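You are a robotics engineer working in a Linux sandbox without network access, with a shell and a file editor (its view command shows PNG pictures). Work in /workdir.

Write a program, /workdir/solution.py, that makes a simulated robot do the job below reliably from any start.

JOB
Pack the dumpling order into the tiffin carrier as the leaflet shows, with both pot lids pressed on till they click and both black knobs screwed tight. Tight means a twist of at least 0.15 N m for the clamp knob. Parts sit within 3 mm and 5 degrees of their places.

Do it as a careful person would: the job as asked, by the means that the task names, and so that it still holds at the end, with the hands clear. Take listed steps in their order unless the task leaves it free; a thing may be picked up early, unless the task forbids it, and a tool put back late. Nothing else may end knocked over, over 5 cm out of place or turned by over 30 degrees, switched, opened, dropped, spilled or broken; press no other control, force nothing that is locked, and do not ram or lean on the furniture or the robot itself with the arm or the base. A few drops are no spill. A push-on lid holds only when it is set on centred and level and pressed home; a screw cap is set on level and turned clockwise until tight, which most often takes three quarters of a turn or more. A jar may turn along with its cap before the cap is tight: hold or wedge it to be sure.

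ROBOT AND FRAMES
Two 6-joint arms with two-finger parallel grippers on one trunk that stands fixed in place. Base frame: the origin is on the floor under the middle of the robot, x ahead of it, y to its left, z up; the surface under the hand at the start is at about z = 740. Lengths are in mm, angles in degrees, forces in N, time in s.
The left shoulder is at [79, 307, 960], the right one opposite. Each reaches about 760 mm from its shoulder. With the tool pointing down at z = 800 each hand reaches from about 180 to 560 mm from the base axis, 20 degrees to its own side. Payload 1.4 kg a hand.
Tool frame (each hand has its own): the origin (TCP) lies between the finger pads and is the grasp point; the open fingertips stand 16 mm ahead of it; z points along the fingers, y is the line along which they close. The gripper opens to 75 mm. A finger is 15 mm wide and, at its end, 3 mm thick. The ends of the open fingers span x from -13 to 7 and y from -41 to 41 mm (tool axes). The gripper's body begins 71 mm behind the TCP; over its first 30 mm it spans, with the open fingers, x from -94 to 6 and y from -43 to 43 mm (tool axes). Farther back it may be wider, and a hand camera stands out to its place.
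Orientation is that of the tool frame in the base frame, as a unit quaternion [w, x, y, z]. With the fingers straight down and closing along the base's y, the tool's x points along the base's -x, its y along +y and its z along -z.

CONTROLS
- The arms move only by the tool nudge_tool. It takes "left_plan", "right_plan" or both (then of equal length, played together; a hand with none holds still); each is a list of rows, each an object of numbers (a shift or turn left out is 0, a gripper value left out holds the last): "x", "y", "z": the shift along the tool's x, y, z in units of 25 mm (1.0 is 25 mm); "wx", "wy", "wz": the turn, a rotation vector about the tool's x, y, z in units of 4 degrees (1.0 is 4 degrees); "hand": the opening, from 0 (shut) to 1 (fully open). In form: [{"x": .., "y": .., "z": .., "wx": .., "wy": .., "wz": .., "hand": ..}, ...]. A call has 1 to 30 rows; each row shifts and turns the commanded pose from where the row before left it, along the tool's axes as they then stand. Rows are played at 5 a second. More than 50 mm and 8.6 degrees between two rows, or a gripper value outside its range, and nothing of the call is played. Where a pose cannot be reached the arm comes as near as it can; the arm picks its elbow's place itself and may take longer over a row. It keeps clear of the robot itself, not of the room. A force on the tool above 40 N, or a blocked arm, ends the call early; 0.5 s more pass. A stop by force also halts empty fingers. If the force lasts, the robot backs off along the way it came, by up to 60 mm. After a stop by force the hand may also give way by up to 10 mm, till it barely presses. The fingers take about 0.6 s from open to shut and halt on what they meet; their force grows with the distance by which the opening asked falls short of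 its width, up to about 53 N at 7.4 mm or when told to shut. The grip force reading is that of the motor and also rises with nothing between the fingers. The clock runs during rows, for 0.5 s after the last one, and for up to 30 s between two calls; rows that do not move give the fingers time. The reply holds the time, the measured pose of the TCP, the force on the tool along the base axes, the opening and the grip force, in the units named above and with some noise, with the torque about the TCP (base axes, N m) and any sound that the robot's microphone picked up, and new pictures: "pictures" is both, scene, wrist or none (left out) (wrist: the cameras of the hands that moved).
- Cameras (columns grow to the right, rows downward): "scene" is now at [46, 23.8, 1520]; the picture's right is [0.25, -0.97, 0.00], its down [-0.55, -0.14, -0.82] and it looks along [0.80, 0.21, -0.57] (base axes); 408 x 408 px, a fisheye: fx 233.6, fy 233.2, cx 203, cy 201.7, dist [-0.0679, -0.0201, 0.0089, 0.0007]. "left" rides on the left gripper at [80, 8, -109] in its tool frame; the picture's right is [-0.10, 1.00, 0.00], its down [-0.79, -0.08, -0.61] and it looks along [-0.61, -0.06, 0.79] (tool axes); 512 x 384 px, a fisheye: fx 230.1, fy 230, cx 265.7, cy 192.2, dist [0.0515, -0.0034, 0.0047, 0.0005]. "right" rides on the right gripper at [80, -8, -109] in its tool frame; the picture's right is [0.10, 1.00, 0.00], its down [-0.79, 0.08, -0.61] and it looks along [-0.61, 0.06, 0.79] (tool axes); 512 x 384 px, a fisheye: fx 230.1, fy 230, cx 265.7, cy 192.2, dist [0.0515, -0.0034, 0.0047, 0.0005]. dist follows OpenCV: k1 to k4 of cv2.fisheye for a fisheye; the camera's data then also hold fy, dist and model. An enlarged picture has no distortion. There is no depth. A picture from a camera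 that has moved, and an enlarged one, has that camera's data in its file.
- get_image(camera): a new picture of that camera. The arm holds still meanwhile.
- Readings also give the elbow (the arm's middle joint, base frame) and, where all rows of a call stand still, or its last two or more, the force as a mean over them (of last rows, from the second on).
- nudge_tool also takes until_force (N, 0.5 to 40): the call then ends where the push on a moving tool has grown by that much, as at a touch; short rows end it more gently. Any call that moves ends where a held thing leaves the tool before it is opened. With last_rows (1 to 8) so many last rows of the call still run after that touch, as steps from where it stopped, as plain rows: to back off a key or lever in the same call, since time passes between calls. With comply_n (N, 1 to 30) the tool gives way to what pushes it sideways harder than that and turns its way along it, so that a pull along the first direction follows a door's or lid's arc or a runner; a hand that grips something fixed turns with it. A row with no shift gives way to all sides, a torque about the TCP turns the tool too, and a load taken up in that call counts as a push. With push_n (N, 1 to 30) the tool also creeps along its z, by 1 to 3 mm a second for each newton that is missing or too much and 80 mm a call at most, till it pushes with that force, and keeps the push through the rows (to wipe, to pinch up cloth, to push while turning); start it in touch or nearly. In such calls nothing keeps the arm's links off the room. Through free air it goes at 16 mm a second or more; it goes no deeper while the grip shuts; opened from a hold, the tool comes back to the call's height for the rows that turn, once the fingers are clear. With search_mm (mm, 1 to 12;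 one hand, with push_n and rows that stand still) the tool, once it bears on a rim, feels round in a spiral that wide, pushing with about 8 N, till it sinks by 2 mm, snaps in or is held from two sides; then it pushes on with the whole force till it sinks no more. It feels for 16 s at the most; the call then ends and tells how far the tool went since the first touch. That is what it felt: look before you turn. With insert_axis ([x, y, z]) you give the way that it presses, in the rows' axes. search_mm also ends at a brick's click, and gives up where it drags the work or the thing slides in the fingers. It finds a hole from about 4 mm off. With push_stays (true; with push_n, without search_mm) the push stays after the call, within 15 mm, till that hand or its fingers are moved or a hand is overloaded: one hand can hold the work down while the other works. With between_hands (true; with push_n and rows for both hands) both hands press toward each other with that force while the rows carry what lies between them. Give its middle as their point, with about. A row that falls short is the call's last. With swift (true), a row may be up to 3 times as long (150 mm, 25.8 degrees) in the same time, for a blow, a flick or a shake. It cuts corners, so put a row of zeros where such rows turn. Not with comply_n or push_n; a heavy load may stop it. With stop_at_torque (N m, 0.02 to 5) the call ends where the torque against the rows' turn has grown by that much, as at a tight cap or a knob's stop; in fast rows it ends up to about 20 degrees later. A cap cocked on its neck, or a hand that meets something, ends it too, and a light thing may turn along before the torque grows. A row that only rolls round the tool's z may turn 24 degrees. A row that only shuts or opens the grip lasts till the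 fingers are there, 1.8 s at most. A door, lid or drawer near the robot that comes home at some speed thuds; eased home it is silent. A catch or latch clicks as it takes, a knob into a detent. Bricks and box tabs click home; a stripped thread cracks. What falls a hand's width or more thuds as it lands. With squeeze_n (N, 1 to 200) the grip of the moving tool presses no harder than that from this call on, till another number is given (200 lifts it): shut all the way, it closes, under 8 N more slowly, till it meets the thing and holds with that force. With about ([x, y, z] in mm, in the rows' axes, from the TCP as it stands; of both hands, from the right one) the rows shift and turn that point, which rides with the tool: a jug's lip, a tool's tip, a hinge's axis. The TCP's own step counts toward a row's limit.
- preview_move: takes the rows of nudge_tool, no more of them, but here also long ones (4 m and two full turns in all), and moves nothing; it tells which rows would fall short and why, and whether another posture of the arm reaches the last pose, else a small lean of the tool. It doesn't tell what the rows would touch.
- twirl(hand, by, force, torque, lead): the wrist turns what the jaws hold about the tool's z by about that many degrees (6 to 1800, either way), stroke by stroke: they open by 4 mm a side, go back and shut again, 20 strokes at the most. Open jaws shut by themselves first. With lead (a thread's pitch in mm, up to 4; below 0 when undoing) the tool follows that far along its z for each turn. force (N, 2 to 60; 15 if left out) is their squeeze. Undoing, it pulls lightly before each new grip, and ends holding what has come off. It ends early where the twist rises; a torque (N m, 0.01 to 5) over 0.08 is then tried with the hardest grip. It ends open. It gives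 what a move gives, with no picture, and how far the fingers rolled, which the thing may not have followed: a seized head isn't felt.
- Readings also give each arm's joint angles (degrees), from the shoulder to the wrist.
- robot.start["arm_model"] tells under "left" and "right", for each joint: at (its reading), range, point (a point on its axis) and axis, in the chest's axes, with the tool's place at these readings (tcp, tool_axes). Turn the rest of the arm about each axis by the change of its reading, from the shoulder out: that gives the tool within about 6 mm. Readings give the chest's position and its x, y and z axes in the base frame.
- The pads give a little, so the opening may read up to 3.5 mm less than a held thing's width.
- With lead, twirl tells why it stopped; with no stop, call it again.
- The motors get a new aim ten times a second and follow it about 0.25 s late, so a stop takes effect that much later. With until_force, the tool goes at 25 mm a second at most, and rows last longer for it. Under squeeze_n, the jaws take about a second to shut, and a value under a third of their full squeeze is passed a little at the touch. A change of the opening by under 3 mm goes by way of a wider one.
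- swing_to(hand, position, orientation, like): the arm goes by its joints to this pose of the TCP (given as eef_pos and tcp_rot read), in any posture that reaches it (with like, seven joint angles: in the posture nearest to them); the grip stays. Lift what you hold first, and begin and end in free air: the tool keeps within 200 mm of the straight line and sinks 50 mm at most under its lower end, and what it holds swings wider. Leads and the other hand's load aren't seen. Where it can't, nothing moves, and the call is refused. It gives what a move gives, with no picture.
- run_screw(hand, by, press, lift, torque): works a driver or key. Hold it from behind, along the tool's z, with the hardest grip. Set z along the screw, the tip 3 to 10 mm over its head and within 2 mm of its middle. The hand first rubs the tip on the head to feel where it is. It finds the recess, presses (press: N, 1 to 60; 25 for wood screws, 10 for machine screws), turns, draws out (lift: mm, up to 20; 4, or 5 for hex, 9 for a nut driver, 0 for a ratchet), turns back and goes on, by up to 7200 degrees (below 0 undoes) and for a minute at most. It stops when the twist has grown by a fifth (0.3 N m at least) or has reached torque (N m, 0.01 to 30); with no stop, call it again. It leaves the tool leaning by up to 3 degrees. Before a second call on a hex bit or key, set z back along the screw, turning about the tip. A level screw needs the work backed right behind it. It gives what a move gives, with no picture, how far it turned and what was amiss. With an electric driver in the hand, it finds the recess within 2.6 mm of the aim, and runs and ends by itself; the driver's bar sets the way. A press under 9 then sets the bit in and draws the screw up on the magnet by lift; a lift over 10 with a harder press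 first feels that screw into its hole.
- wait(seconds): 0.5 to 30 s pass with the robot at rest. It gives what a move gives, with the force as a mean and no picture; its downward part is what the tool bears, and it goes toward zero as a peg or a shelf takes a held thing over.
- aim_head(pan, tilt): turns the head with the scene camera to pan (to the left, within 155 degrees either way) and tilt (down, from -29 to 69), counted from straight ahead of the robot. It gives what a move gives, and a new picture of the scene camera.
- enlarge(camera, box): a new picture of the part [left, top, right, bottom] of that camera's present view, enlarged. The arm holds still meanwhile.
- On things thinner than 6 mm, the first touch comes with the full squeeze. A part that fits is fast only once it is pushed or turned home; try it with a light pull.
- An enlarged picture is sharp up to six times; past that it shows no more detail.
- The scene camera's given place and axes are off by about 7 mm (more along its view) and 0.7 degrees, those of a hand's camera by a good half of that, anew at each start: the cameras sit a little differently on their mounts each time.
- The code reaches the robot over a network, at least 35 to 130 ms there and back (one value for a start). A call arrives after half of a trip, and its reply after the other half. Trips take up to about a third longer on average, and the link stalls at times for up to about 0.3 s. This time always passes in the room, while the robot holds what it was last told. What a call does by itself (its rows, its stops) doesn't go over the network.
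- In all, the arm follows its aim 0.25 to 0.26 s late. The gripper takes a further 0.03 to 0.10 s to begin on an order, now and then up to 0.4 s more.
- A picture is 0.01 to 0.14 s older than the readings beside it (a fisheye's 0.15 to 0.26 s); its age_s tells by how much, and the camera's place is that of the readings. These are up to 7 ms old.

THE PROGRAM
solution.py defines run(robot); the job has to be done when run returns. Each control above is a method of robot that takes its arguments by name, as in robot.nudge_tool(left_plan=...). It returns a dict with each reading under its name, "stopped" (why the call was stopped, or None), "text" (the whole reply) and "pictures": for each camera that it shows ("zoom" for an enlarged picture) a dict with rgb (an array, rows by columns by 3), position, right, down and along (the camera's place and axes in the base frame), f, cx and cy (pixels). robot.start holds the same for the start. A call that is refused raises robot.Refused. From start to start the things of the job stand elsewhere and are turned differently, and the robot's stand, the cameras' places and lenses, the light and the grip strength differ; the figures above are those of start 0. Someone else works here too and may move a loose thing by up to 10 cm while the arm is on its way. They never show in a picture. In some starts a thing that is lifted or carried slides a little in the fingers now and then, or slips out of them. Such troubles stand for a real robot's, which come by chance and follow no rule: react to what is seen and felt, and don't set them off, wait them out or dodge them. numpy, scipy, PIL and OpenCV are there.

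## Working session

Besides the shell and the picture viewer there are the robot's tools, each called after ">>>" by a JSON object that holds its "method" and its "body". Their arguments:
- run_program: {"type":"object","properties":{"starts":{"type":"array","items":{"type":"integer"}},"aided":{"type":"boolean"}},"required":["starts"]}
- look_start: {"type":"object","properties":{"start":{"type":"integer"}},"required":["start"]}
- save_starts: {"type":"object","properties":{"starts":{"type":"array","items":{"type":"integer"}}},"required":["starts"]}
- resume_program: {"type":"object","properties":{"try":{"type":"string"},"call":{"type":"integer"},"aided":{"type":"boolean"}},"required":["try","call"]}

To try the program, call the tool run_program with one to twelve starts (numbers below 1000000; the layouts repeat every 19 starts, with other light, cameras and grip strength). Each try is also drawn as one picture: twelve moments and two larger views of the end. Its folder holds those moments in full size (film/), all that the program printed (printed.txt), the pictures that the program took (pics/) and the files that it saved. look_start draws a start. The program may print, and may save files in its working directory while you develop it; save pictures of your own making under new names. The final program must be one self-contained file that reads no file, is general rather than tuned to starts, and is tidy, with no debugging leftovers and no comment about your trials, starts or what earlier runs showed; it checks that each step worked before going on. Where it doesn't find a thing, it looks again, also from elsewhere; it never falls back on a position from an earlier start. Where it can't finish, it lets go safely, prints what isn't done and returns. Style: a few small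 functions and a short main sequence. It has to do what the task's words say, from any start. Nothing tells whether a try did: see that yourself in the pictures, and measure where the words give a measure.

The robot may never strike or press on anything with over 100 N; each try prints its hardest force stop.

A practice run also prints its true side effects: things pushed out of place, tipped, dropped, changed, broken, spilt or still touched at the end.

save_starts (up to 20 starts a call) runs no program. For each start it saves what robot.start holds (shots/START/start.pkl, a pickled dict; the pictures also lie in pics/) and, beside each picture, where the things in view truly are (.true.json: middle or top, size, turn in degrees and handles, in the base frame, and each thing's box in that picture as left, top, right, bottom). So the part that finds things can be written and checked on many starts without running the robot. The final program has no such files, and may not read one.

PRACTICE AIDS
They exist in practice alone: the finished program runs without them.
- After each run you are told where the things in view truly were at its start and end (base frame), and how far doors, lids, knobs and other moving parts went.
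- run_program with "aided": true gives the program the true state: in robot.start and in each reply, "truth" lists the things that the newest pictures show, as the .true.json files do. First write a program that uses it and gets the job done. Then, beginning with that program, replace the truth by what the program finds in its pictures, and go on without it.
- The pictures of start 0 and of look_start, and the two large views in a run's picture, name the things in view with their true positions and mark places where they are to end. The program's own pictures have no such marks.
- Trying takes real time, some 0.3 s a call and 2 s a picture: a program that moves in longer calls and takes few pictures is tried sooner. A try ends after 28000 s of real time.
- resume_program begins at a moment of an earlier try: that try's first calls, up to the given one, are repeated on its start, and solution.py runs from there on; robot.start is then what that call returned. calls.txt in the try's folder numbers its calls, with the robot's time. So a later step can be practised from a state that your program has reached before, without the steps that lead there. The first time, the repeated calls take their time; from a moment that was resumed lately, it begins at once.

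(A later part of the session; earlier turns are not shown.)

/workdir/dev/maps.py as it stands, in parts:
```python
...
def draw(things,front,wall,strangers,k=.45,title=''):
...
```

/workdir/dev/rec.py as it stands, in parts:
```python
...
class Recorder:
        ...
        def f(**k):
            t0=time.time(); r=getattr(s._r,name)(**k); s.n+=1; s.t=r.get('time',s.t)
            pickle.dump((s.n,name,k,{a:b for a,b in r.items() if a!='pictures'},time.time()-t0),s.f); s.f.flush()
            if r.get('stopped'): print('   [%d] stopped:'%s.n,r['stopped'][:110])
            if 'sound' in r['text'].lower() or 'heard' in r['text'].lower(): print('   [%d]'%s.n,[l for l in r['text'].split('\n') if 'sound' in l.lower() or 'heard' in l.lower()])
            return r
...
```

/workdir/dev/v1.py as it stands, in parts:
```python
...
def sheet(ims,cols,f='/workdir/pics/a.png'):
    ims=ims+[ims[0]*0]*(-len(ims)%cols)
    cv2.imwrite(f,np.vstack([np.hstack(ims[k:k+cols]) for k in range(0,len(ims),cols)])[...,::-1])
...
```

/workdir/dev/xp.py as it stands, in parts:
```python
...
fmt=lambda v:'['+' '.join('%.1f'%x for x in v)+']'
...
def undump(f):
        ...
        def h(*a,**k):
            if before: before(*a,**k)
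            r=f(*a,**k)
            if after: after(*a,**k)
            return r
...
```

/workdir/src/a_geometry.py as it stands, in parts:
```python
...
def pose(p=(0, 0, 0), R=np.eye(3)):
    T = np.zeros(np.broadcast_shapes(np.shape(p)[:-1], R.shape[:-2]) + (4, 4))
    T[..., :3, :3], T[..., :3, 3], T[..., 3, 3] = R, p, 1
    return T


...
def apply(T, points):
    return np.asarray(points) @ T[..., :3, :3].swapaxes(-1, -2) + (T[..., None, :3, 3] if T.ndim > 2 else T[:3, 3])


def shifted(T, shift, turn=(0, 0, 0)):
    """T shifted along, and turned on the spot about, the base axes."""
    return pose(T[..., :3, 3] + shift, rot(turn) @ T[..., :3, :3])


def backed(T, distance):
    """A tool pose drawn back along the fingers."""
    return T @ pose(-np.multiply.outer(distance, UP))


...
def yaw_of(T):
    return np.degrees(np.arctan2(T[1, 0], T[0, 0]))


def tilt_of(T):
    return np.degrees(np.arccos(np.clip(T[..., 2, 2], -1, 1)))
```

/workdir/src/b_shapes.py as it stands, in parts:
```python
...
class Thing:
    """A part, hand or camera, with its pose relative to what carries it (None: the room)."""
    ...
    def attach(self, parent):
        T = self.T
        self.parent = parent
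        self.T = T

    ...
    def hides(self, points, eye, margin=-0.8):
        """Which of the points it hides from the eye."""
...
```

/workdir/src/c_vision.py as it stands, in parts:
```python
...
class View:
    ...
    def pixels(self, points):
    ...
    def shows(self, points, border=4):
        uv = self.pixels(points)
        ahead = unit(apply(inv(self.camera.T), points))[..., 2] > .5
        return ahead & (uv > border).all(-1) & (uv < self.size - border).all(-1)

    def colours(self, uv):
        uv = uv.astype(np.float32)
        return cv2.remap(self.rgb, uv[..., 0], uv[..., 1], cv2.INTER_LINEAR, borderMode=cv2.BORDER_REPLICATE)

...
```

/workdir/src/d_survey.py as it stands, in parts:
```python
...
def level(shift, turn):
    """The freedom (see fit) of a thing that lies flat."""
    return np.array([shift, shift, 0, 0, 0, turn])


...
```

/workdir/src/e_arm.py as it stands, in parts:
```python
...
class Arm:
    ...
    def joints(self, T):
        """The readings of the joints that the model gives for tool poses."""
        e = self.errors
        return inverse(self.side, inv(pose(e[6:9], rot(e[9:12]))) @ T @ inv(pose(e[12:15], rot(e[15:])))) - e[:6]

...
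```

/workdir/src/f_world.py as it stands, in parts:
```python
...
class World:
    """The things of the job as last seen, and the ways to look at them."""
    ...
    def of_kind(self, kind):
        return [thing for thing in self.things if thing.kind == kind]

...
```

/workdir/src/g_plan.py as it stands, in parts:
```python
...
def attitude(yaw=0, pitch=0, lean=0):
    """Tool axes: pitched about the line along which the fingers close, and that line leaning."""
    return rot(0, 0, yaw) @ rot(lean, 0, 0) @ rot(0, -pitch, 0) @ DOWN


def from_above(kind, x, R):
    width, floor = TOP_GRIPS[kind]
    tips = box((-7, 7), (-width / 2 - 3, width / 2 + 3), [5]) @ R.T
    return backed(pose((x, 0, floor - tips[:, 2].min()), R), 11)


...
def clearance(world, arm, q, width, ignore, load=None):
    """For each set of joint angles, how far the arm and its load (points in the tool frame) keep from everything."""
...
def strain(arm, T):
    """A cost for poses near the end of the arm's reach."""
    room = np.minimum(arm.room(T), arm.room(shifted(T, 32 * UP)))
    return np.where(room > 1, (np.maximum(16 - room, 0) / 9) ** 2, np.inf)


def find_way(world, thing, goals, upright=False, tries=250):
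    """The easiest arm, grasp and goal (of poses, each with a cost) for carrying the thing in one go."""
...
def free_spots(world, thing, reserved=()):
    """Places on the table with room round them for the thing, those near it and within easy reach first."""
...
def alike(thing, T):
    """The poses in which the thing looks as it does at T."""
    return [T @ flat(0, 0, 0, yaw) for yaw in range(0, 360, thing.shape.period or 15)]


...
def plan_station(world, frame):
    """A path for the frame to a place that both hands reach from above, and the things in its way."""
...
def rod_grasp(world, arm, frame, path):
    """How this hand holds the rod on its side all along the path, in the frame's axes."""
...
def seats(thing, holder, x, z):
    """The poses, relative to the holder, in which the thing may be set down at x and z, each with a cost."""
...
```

```bash
cd /workdir/dev; cat > p1.py <<'E'
from load import *
import maps
W=pickle.load(open('/workdir/dev/worlds.pkl','rb'))
class Fake:
    def __init__(s,k): s.start=pickle.load(open(f'/workdir/shots/{k}/start.pkl','rb'))
    def aim_head(s,**k): return s.start
def world(s):
    w=World(Fake(s)); w.things=[Thing(k,T) for k,T in W[s][0]]; w.bounds=tuple(W[s][1:3]); w.ground=ndimage.maximum_filter(W[s][3],25); w.busy=None
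    for a in w.arms: a.target=PARKED
    return w
def desc(way,T):
    return '%s%.1f(t%.0f)'%(way.arm.side[0],way.cost,180-tilt_of(T@way.grasp.pick))
def sim(s):
    w=world(s); fr=w.of_kind('frame')[0]; t0=time.time(); path,blockers=plan_station(w,fr); out=[f's{s} st {path[-1][:2,3].round()} clear:']
    ghosts=[Thing('frame',T) for T in path[::2]]+[Thing('frame',shifted(path[-1],(x,y,0))) for x in (-20,20) for y in (-20,20)]
    while blockers:
        for t in blockers:
            spots=list(itertools.islice(free_spots(w,t,ghosts),12)); goals=[(T,k/4) for k,S in enumerate(spots) for T in alike(t,S)[::(1 if t.shape.period else 2)]]
            way=find_way(w,t,goals)
            if way: out.append(t.kind[:3]+':'+desc(way,t.T)); t.T=goals[way.goal][0]; blockers.remove(t); break
        else: out.append('FAIL %s'%[t.kind for t in blockers]); break
    for a in w.arms:
        try: h=rod_grasp(w,a,fr,path); out.append('rod t%.0f'%(180-tilt_of(h)))
        except Setback as e: out.append('FAIL '+str(e))
    fr.T=path[-1]; im=maps.draw(w.things,*w.bounds,W[s][3],.4,str(s)); out.append('\n   ')
    for kind,hk,x,z in LEAFLET:
        holder=w.of_kind(hk)[0]; best=None
        for t in [t for t in w.of_kind(kind) if not t.parent]:
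            goals=[(holder.T@T,c) for T,c in seats(t,holder,x,z)]; way=find_way(w,t,goals,kind=='knob')
            if way and (not best or way.cost<best[1].cost): best=(t,way,goals)
        if best: t,way,goals=best; out.append(kind[:3]+':'+desc(way,t.T))
        else: out.append('**%s@%s'%(kind,fmt([*t.at[:2],yaw_of(t.T)])))
        t.T=goals[0][0]; t.attach(holder)
    print(*out,'%.0fs'%(time.time()-t0),flush=True); return im
if __name__=='__main__':
    import multiprocessing
    ims=multiprocessing.Pool(2).map(sim,[int(s) for s in sys.argv[1:]] or range(19),1); sheet(ims,4,'b.png')
E
export OMP_NUM_THREADS=1 OPENBLAS_NUM_THREADS=1; timeout 560 python3 p1.py; python3 maps.py
```

```text
s0 st [420.   0.] clear: par:l0.3(t0) par:r0.3(t0) pot:l0.3(t0) kno:r1.6(t20) kno:r0.3(t0) rod t40 rod t30 
    **blue tin@[787.5 282.0 170.3] par:r0.8(t0) par:l0.8(t0) par:l0.3(t0) yel:r0.7(t10) par:l1.2(t10) par:l2.2(t20) **parcel@[725.4 138.2 -2.7] red:l0.4(t0) dis:r0.3(t0) pot:r0.3(t0) pot:l0.3(t0) lid:r0.3(t0) lid:r1.6(t20) cov:r5.4(t45) han:r1.8(t56) kno:r0.3(t0) **knob@[511.5 -432.0 0.0] 7s
s1 st [422.   0.] clear: par:l0.3(t0) pot:r0.3(t0) pot:r0.4(t0) lid:r0.3(t0) kno:l0.3(t0) kno:l0.6(t0) rod t25 rod t45 
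    blu:l1.3(t22) par:l1.1(t0) par:l0.8(t0) par:l0.3(t0) yel:r0.7(t10) par:l1.2(t10) par:l1.7(t20) par:l0.9(t20) red:l0.4(t0) dis:r0.3(t0) pot:r0.3(t0) pot:r1.6(t20) lid:r0.3(t0) lid:r1.6(t20) **cover@[684.4 -185.1 91.4] han:l1.8(t56) **knob@[477.5 492.0 30.0] kno:l0.3(t0) 7s
s2 st [370.   0.] clear: par:l0.3(t0) par:r0.3(t0) pot:r0.3(t0) lid:l0.3(t0) kno:r0.3(t0) rod t30 rod t20 
    blu:l1.4(t22) par:l0.8(t0) par:l0.5(t10) par:r0.3(t0) yel:r0.7(t10) par:l1.1(t0) par:l0.5(t10) par:l0.3(t0) red:l0.3(t0) dis:r0.3(t0) pot:r0.3(t0) pot:r0.4(t0) lid:r0.3(t0) lid:l0.3(t0) cov:r5.2(t38) han:l2.0(t50) kno:r0.3(t0) kno:l1.5(t0) 7s
s3 st [410.   0.] clear: par:l0.3(t0) par:l0.5(t10) pot:r0.3(t0) pot:r1.6(t20) lid:l0.3(t0) kno:r0.3(t0) rod t25 rod t40 
    blu:l1.5(t22) par:l1.1(t0) par:l0.8(t10) par:l0.3(t0) yel:r0.7(t10) par:l1.2(t0) par:l0.8(t0) par:l0.6(t0) red:l1.1(t20) dis:r0.3(t0) pot:r0.3(t0) pot:r1.2(t0) lid:r0.3(t0) lid:l0.3(t0) cov:r4.0(t45) han:l2.0(t50) kno:r0.3(t0) kno:l0.3(t0) 7s
s4 st [409.   0.] clear: par:l0.3(t0) par:r1.7(t30) par:r0.3(t0) pot:r0.6(t0) kno:l0.4(t0) kno:l0.3(t0) rod t30 rod t30 
    blu:l1.3(t22) par:r0.7(t10) par:l0.7(t10) par:l0.3(t0) yel:r0.7(t10) par:r0.8(t0) par:l0.8(t0) par:l1.4(t20) red:l0.3(t0) dis:r1.0(t10) pot:r0.3(t0) pot:r1.1(t0) lid:r0.3(t0) lid:r1.3(t10) cov:r6.9(t45) han:l1.8(t56) **knob@[416.0 168.0 0.0] kno:l0.3(t0) 8s
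s6 st [466. -15.] clear: par:r1.7(t30) pot:r0.3(t0) pot:r0.3(t0) kno:l0.4(t0) kno:r0.3(t0) rod t35 rod t55 
    **blue tin@[738.0 298.5 87.1] par:r1.2(t10) par:l1.2(t10) par:l0.5(t10) yel:r0.9(t14) par:l1.7(t20) par:l1.7(t20) par:l1.0(t20) red:l0.9(t14) dis:r0.9(t0) pot:r0.3(t0) pot:r1.6(t20) lid:r0.4(t0) lid:r1.6(t20) **cover@[724.4 -240.4 89.6] han:l4.2(t73) kno:r0.8(t0) kno:l1.2(t0) 9s
s7 st [370.  -0.] clear: par:r0.3(t0) par:l0.3(t0) pot:r0.3(t0) dis:r0.3(t0) lid:r0.3(t0) kno:r0.3(t0) rod t20 rod t30 
    blu:l0.9(t14) par:r0.5(t10) par:l0.5(t10) par:l0.3(t0) yel:r0.7(t10) par:l1.2(t10) par:l0.5(t10) par:l1.4(t20) red:l0.3(t0) dis:r0.3(t0) pot:r0.3(t0) pot:r0.4(t0) lid:r0.3(t0) lid:r0.6(t0) cov:r5.8(t38) han:l1.1(t40) kno:r0.3(t0) kno:l0.3(t0) 8s
s5 st [370.   0.] clear: par:l0.3(t0) par:r0.7(t10) pot:r0.3(t0) kno:l0.3(t0) kno:r0.3(t0) rod t20 rod t20 
    blu:l0.9(t14) par:r0.5(t10) par:l0.5(t10) par:l0.3(t0) yel:r0.7(t10) par:l1.1(t0) par:l0.5(t10) **parcel@[429.4 489.9 87.5] red:l0.3(t0) dis:r0.3(t0) pot:r0.3(t0) **pot@[667.3 3.4 0.0] lid:r0.3(t0) lid:r0.6(t0) cov:r3.1(t30) han:l0.8(t32) kno:r0.3(t0) kno:l0.3(t0) 26s
s8 st [385.  30.] clear: par:l2.0(t0) pot:r0.3(t0) lid:r0.3(t0) kno:r0.3(t0) rod t30 rod t35 
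    blu:l0.9(t14) par:l0.8(t0) par:l0.5(t10) par:l0.3(t0) yel:r0.7(t10) par:l0.9(t0) par:l0.5(t10) par:l1.4(t20) red:l0.3(t0) dis:r0.3(t0) pot:r0.3(t0) pot:r1.3(t0) lid:r0.3(t0) lid:r1.2(t10) cov:r4.2(t38) han:l1.1(t40) kno:r0.3(t0) kno:l0.3(t0) 8s
s9 st [416.   0.] clear: par:l0.3(t0) pot:r0.5(t0) pot:r0.3(t0) dis:r0.3(t0) lid:l0.8(t0) kno:l0.8(t0) rod t25 rod t45 
    blu:l1.6(t20) par:l1.1(t0) par:l0.8(t0) par:l0.3(t0) yel:r0.7(t10) par:l1.2(t10) par:l1.4(t10) par:l0.9(t20) red:l0.4(t0) dis:r0.3(t0) pot:r0.3(t0) pot:r1.5(t0) lid:r0.3(t0) lid:l0.3(t0) **cover@[686.6 -117.5 92.0] han:l1.1(t40) **knob@[401.3 250.4 -0.1] kno:l0.3(t0) 9s
s10 st [412.   0.] clear: par:l0.3(t0) par:r0.9(t20) pot:l0.3(t0) lid:r0.6(t0) kno:l1.4(t10) kno:l0.3(t0) rod t35 rod t35 
    blu:l2.3(t31) par:r0.8(t0) par:l0.8(t0) par:l0.3(t0) yel:r0.7(t10) par:r0.8(t0) par:l0.8(t0) par:l2.4(t30) red:l0.3(t0) dis:r0.3(t0) pot:r0.3(t0) pot:l0.3(t0) lid:r0.3(t0) lid:r1.4(t10) cov:r6.4(t45) han:l1.4(t48) **knob@[443.0 180.0 0.0] kno:l0.3(t0) 9s
s11 st [410.   0.] clear: par:l0.8(t0) pot:l0.6(t0) pot:r0.3(t0) dis:r0.3(t0) lid:r0.3(t0) kno:r2.3(t30) rod t20 rod t45 
    blu:l3.6(t22) par:l1.1(t0) par:l0.8(t10) par:l0.3(t0) yel:r0.7(t10) par:l1.2(t0) par:l0.8(t0) par:l1.7(t30) red:l0.3(t0) dis:r0.3(t0) pot:r0.3(t0) pot:l0.3(t0) lid:r0.3(t0) lid:r1.3(t10) **cover@[679.3 -91.6 87.5] han:l1.4(t48) **knob@[663.3 170.0 -0.1] **knob@[525.5 -348.0 -90.0] 10s
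s13 st [460.   0.] clear: par:l1.2(t20) pot:r1.1(t10) lid:r0.3(t0) kno:r0.3(t0) kno:r0.3(t0) rod t45 rod t40 
    blu:l2.1(t31) par:l1.2(t10) par:l1.2(t10) par:l0.5(t10) yel:r0.9(t14) par:l1.3(t10) par:l1.7(t20) par:l3.5(t45) red:l0.7(t10) dis:r1.3(t10) pot:r0.3(t0) pot:r1.6(t20) lid:r0.4(t0) lid:r1.6(t20) **cover@[738.5 -252.7 90.3] han:l2.6(t55) kno:r0.7(t0) **knob@[527.0 -252.0 0.0] 9s
s12 st [370.   0.] clear: par:l0.3(t0) pot:r0.3(t0) pot:l0.3(t0) kno:r0.3(t0) kno:r0.3(t0) rod t20 rod t25 
    **blue tin@[676.4 314.2 141.4] par:r0.8(t0) par:l0.5(t10) par:l0.3(t0) yel:r0.7(t10) par:l1.1(t0) par:l0.5(t10) par:l3.5(t45) red:l0.3(t0) dis:r0.3(t0) pot:r0.3(t0) pot:l0.3(t0) lid:r0.3(t0) lid:r1.0(t10) cov:r4.0(t38) han:l1.4(t35) kno:r0.3(t0) **knob@[448.5 -360.0 0.0] 15s
s14 st [370. -30.] clear: par:r0.3(t0) pot:r0.3(t0) pot:r0.3(t0) lid:l0.3(t0) kno:l0.3(t0) rod t20 rod t25 
    blu:l1.7(t28) par:r0.5(t10) par:l0.5(t10) par:l0.3(t0) yel:r0.7(t10) par:l1.1(t0) par:l0.8(t0) par:l0.3(t0) red:l0.3(t0) dis:r0.3(t0) pot:r0.3(t0) pot:r0.3(t0) lid:r0.3(t0) lid:l0.3(t0) cov:r4.2(t38) han:l1.4(t35) kno:r0.3(t0) kno:l0.3(t0) 6s
s15 st [417.  15.] clear: par:l0.3(t0) par:l0.3(t0) pot:r1.7(t20) lid:r0.3(t0) kno:l0.3(t0) rod t30 rod t45 
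    **blue tin@[737.0 429.7 177.9] par:l1.1(t0) par:l0.7(t10) par:l0.3(t0) yel:r0.7(t10) par:l1.7(t20) par:l2.2(t20) par:l5.1(t38) red:l0.3(t0) dis:r0.4(t0) pot:r0.3(t0) pot:r1.6(t20) lid:r0.3(t0) lid:r1.6(t20) cov:r5.6(t38) han:l2.0(t50) kno:r0.3(t0) kno:l0.3(t0) 7s
s16 st [416.   0.] clear: par:l0.3(t0) par:l0.7(t10) par:l1.3(t0) pot:r0.3(t0) pot:r0.3(t0) kno:r0.3(t0) rod t30 rod t25 
    blu:l2.1(t31) par:l1.1(t0) par:l0.8(t0) par:l0.3(t0) yel:r0.7(t10) par:l1.2(t10) par:l3.0(t20) **parcel@[664.5 28.0 90.5] red:l0.3(t0) dis:r0.3(t0) pot:r0.3(t0) pot:r1.5(t0) lid:r0.3(t0) lid:r1.5(t10) **cover@[696.9 -298.1 88.5] han:l2.4(t57) kno:r0.3(t0) kno:l0.3(t0) 8s
s17 st [430.  15.] clear: par:l0.3(t0) pot:l0.3(t0) rod t20 rod t20 
    blu:l0.7(t10) par:l1.1(t0) par:l0.8(t0) par:l0.3(t0) yel:r0.7(t10) par:l1.2(t10) par:l2.1(t0) par:l1.7(t30) red:l0.3(t0) dis:r0.7(t0) pot:r0.3(t0) pot:l0.3(t0) lid:r0.3(t0) lid:l0.6(t0) cov:r5.3(t38) han:l1.4(t35) kno:r0.4(t0) **knob@[549.3 -148.9 -0.1] 7s
s18 st [465.  30.] clear: par:l0.3(t0) pot:r2.8(t38) pot:r0.3(t0) kno:l0.3(t0) kno:r0.4(t0) rod t35 rod t50 
    blu:l2.1(t31) par:l1.2(t10) par:l0.8(t0) par:l0.5(t10) yel:r1.3(t22) par:l1.2(t10) par:l1.2(t10) par:l2.2(t30) red:l0.7(t0) dis:r1.6(t20) pot:r0.8(t0) pot:r2.3(t30) lid:r0.9(t0) lid:r2.3(t30) **cover@[758.8 -149.8 93.8] han:l2.3(t50) kno:r1.6(t0) kno:l0.7(t0) 5s
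```

View /workdir/pics/a.png

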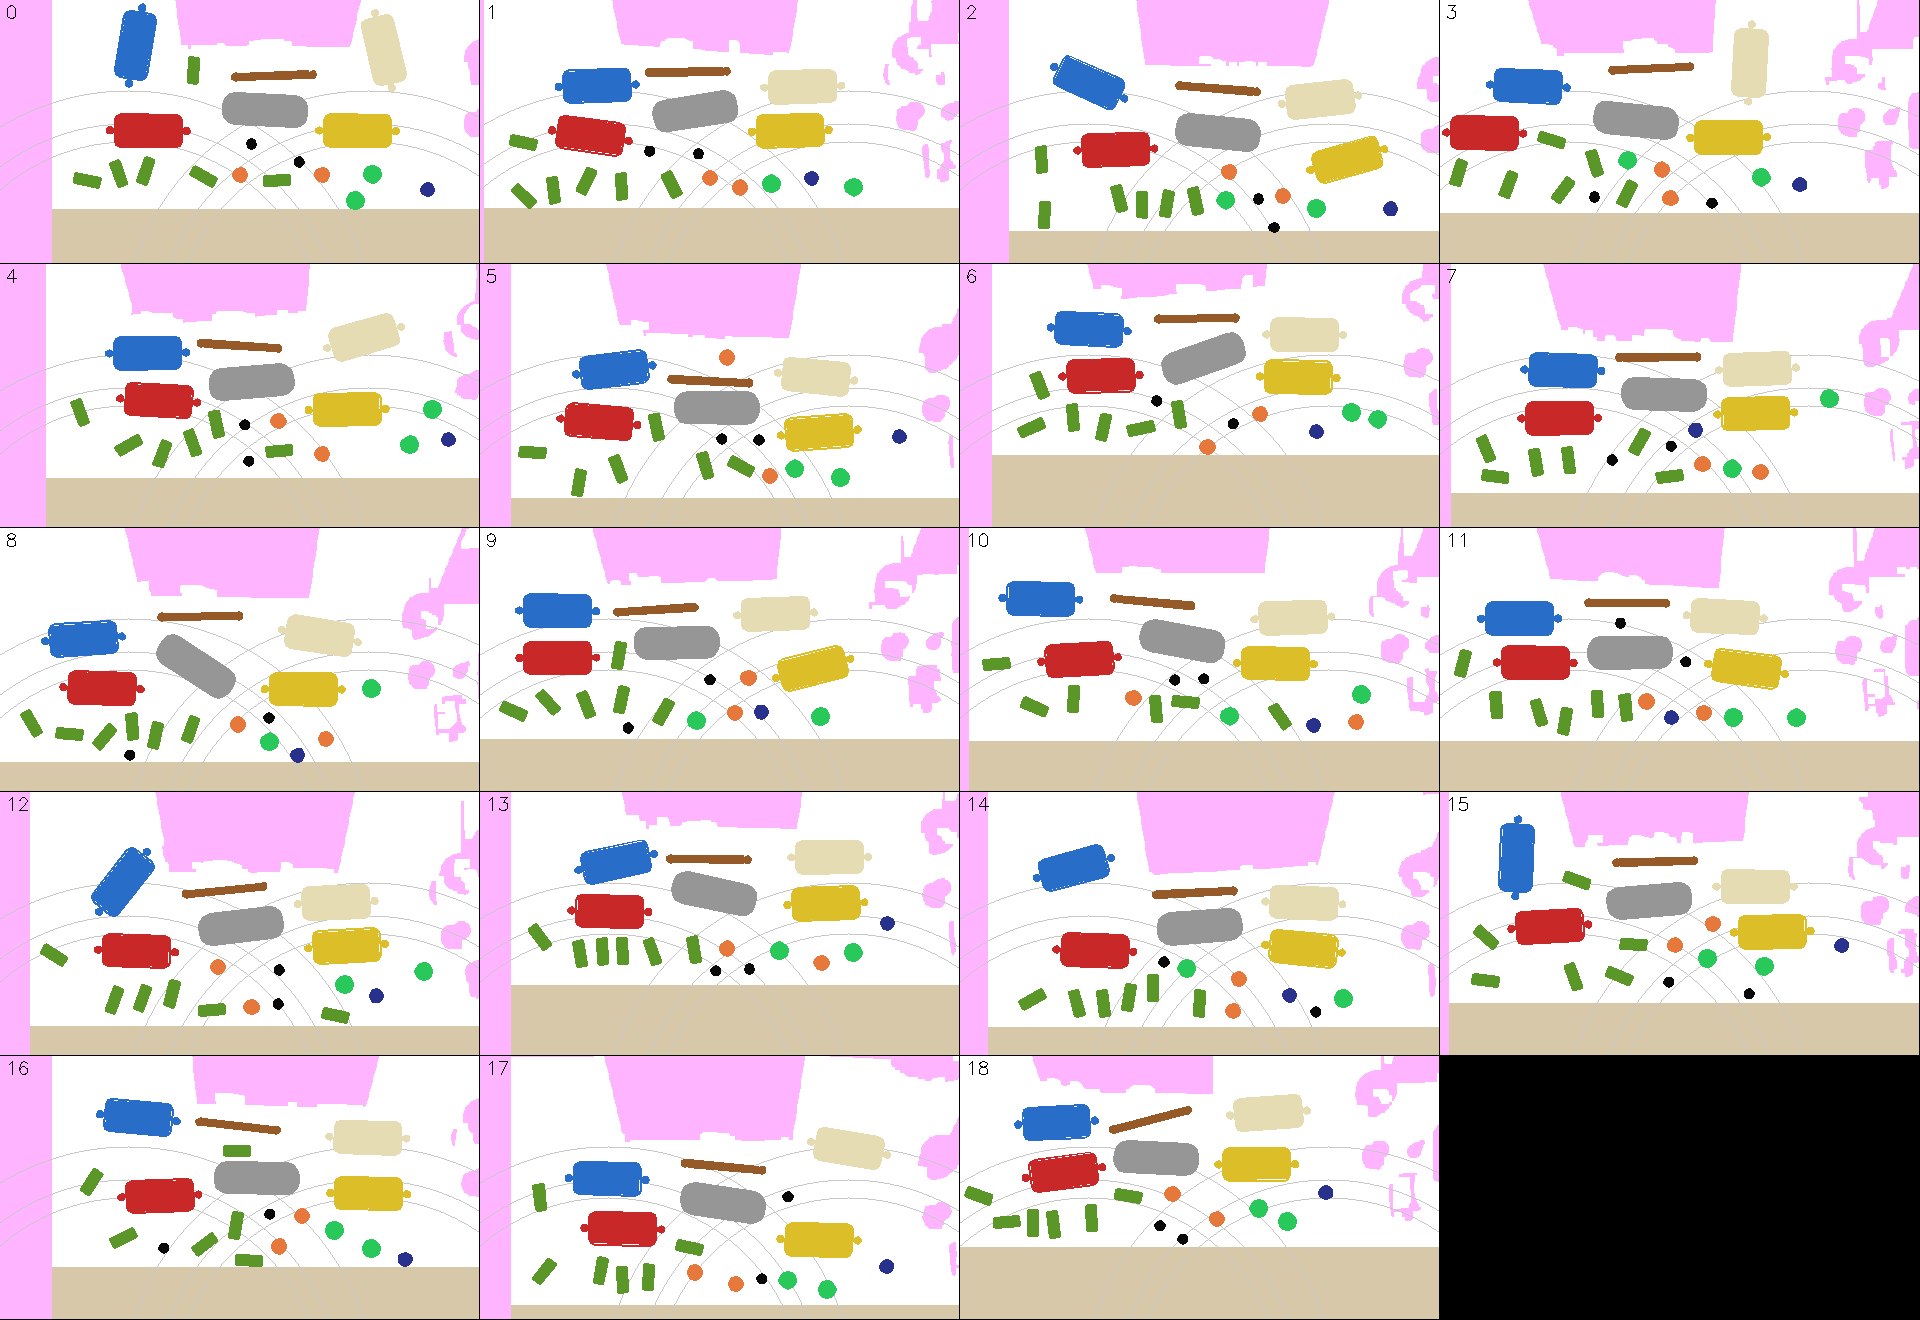

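```bash
cd /workdir/dev; cat > r1.py <<'E'
from p1 import *
w=world(0); w.things=[]; w.ground[:]=TABLE; a=w.arms[0]; a.errors=a.errors*0
def reach(tool,width):
    r=np.arange(450,800,5.); T=shifted(tool,np.c_[60+r,300+0*r,TABLE+0*r]); ok=np.isfinite(strain(a,T))
    if not ok.any(): return 0
    k=np.flatnonzero(ok)[-1]; c=clearance(w,a,a.joints(T[k:k+1]),width,None)[0]
    return r[k] if c>NEAR else -r[k]
for kind in ('pot','knob','parcel'):
  for pitch in (-80,-70,-60,-50,-40,0,30,45,49,53,57):
    out=[(reach(from_above(kind,0,attitude(yaw,pitch,lean)),50),yaw,lean) for yaw in range(0,360,10) for lean in (0,)]
    out2=[(reach(from_above(kind,0,attitude(yaw,pitch,lean)),50),yaw,lean) for yaw in range(0,360,10) for lean in (-10,10)]
    print(kind,pitch,max(out),min(out),max(out2))
for z in (5,12,24):
  for tilt in (40,45,50,55,60,65,70):
    print('rake z',z,tilt,[int(reach(backed(pose((0,0,z),rot(0,-tilt,0)@rot(0,0,roll)@DOWN),16),0)) for roll in (0,30,60,90,105)])
E
export OMP_NUM_THREADS=1 OPENBLAS_NUM_THREADS=1; python3 r1.py | sed 's/np.float64//g'
```

```text
pot -80 (0, 350, 0) ((-550.0), 110, 0) (0, 350, 10)
pot -70 (0, 350, 0) ((-560.0), 110, 0) (0, 350, 10)
pot -60 (0, 350, 0) ((-565.0), 110, 0) (0, 350, 10)
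pot -50 (0, 350, 0) ((-615.0), 120, 0) (0, 350, 10)
pot -40 ((610.0), 240, 0) (0, 0, 0) ((640.0), 240, 10)
pot 0 ((540.0), 250, 0) (0, 120, 0) ((580.0), 250, 10)
pot 30 ((615.0), 350, 0) (0, 110, 0) ((625.0), 340, 10)
pot 45 ((680.0), 0, 0) (0, 100, 0) ((680.0), 350, 10)
pot 49 ((695.0), 0, 0) (0, 100, 0) ((695.0), 350, 10)
pot 53 (0, 260, 0) ((-705.0), 0, 0) (0, 270, -10)
pot 57 (0, 270, 0) ((-720.0), 0, 0) (0, 270, 10)
knob -80 (0, 350, 0) ((-550.0), 110, 0) (0, 350, 10)
knob -70 (0, 350, 0) ((-555.0), 110, 0) (0, 350, 10)
knob -60 (0, 350, 0) ((-565.0), 110, 0) (0, 350, 10)
knob -50 (0, 350, 0) ((-615.0), 120, 0) (0, 350, 10)
knob -40 ((610.0), 240, 0) (0, 0, 0) ((640.0), 240, 10)
knob 0 ((540.0), 250, 0) (0, 120, 0) ((585.0), 250, 10)
knob 30 ((615.0), 350, 0) (0, 110, 0) ((625.0), 340, 10)
knob 45 ((680.0), 0, 0) (0, 100, 0) ((680.0), 350, 10)
knob 49 ((695.0), 0, 0) (0, 100, 0) (0, 270, -10)
knob 53 (0, 260, 0) ((-705.0), 0, 0) (0, 270, -10)
knob 57 (0, 270, 0) ((-720.0), 0, 0) (0, 270, 10)
parcel -80 (0, 350, 0) ((-550.0), 110, 0) (0, 350, 10)
parcel -70 (0, 350, 0) ((-560.0), 110, 0) (0, 350, 10)
parcel -60 (0, 350, 0) ((-565.0), 110, 0) (0, 350, 10)
parcel -50 (0, 350, 0) ((-615.0), 120, 0) (0, 350, 10)
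parcel -40 ((610.0), 240, 0) (0, 0, 0) ((640.0), 240, 10)
parcel 0 ((540.0), 250, 0) (0, 120, 0) ((585.0), 250, 10)
parcel 30 ((615.0), 350, 0) (0, 110, 0) ((625.0), 340, 10)
parcel 45 ((680.0), 0, 0) (0, 100, 0) ((680.0), 350, 10)
parcel 49 ((695.0), 0, 0) (0, 100, 0) ((695.0), 350, 10)
parcel 53 (0, 260, 0) ((-705.0), 0, 0) (0, 270, -10)
parcel 57 (0, 270, 0) ((-720.0), 0, 0) (0, 270, 10)
rake z 5 40 [-660, 665, 680, 695, 705]
rake z 5 45 [-680, -685, 695, 710, 720]
rake z 5 50 [-700, -705, 715, 725, 730]
rake z 5 55 [-715, -720, 725, 735, -740]
rake z 5 60 [-730, -730, -740, 745, -750]
rake z 5 65 [-740, -745, -745, -750, -755]
rake z 5 70 [-750, -750, -755, -755, -755]
rake z 12 40 [660, 665, 680, 695, 705]
rake z 12 45 [680, 685, 695, 710, 720]
rake z 12 50 [700, 705, 715, 725, 730]
rake z 12 55 [-715, -720, 725, 735, 745]
rake z 12 60 [-730, -735, -740, 745, -750]
rake z 12 65 [-745, -745, -750, 755, -755]
rake z 12 70 [-750, -755, -755, -760, -760]
rake z 24 40 [660, 665, 675, 695, 705]
rake z 24 45 [680, 685, 695, 710, 720]
rake z 24 50 [700, 705, 715, 725, 735]
rake z 24 55 [715, 720, 730, 740, 745]
rake z 24 60 [-730, -735, 740, 750, 755]
rake z 24 65 [-745, -745, 750, 755, -760]
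rake z 24 70 [-755, -755, -755, 760, -760]
```

```bash
cd /workdir/dev; cat > c1.py <<'E'
from load import *
# the string's position along the parcel, against the view angle, for parcels on the table
def band(view,T,z):
    xs=np.arange(-8,8.01,.25); P=apply(T,box(xs,np.arange(-7,7.1,2),[z])); c=view.colours(view.pixels(P).reshape(len(xs),-1,2))[...,0].mean(1)
    c=c-np.minimum(ndimage.grey_opening(c,29),c); k=c.argmax(); m=c>c[k]/2; return (xs*c*m).sum()/(c*m).sum(),m.sum()*.25,c[k]
out=[]
for f in sorted(glob.glob('/workdir/runs/021*/*.look'))[::2]:
    views,things,hid,hand=undump(f); v=views[0]
    for p in things:
        if p.kind=='parcel' and not p.par and norm(p.at-v.camera.at)<230 and v.shows(apply(p.T,p.shape.corners),15).all():
            if any(h.hides(apply(p.T,[(0,-8,17),(0,8,17)]),v.camera.at).any() for h in hid if h is not p): continue
            s,n=fit([v],[p],hid,{p:level(3,3)},3)[p]
            if s<.8 or n<60: continue
            e=apply(inv(p.T),v.camera.at)-(0,0,15); b=band(v,p.T,15); sg=np.sign(e[0]); out.append((abs(e[0])/e[2],b[0]*sg,b[1],b[2],norm(e)))
out=np.array(out); print(len(out))
for lo,hi in ((0,.2),(.2,.4),(.4,.6),(.6,.8),(.8,1.2),(1.2,3)):
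    m=(out[:,0]>lo)&(out[:,0]<=hi)
    if m.any(): print(lo,hi,m.sum(),np.median(out[m],0),out[m,1].std().round(2))
E
export OMP_NUM_THREADS=1 OPENBLAS_NUM_THREADS=1; python3 c1.py; grep -B8 "left the tool" /workdir/runs/019_start2/log.txt | cut -c1-150 | head -12
```

```text
84
0 0.2 1 [  0.14   1.17   3.5    0.37 150.37] 0.0
0.2 0.4 17 [  0.28  -1.39   3.5    0.35 173.29] 1.19
0.4 0.6 38 [  0.48  -1.58   4.     0.32 173.34] 0.84
0.6 0.8 13 [  0.68  -2.     4.     0.27 184.29] 1.04
0.8 1.2 13 [  0.91  -1.22   3.75   0.23 204.53] 0.87
1.2 3 2 [  1.3   -2.7    4.12   0.22 205.94] 0.07
Setback: the parcel is not in its place
[298] survey 19 {}
== step 1 parcel -49.0
-- pick parcel [358.3 48.0 746.0 179.7] left cost 1.5 tilt 10 [-1.9 0.0 22.5]
[300] reach_for_see 0.62 l [1.8 2.7 2.0 -0.3 0.5 -0.0] | parcel 0.51 [-0.5 4.7 -0.0 -0.0 -0.0 -0.8]
    arrive 2 miss 0.8 
[303] reach_for_see 0.61 l [0.3 0.4 0.2 0.1 0.0 0.1] | parcel 0.48 [0.1 0.2 0.0 0.0 0.0 -0.7]
    arrive 2 miss 6.9 [1.9 -1.1 9.4 -0.3 -0.8 -0.2]
   [308] stopped: stopped in row 7 (left hand): the held thing left the tool; the commanded pose is now the measured one
Setback: stopped in row 7 (left hand): the held thing left the tool; the commanded pose is now the measured one
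```

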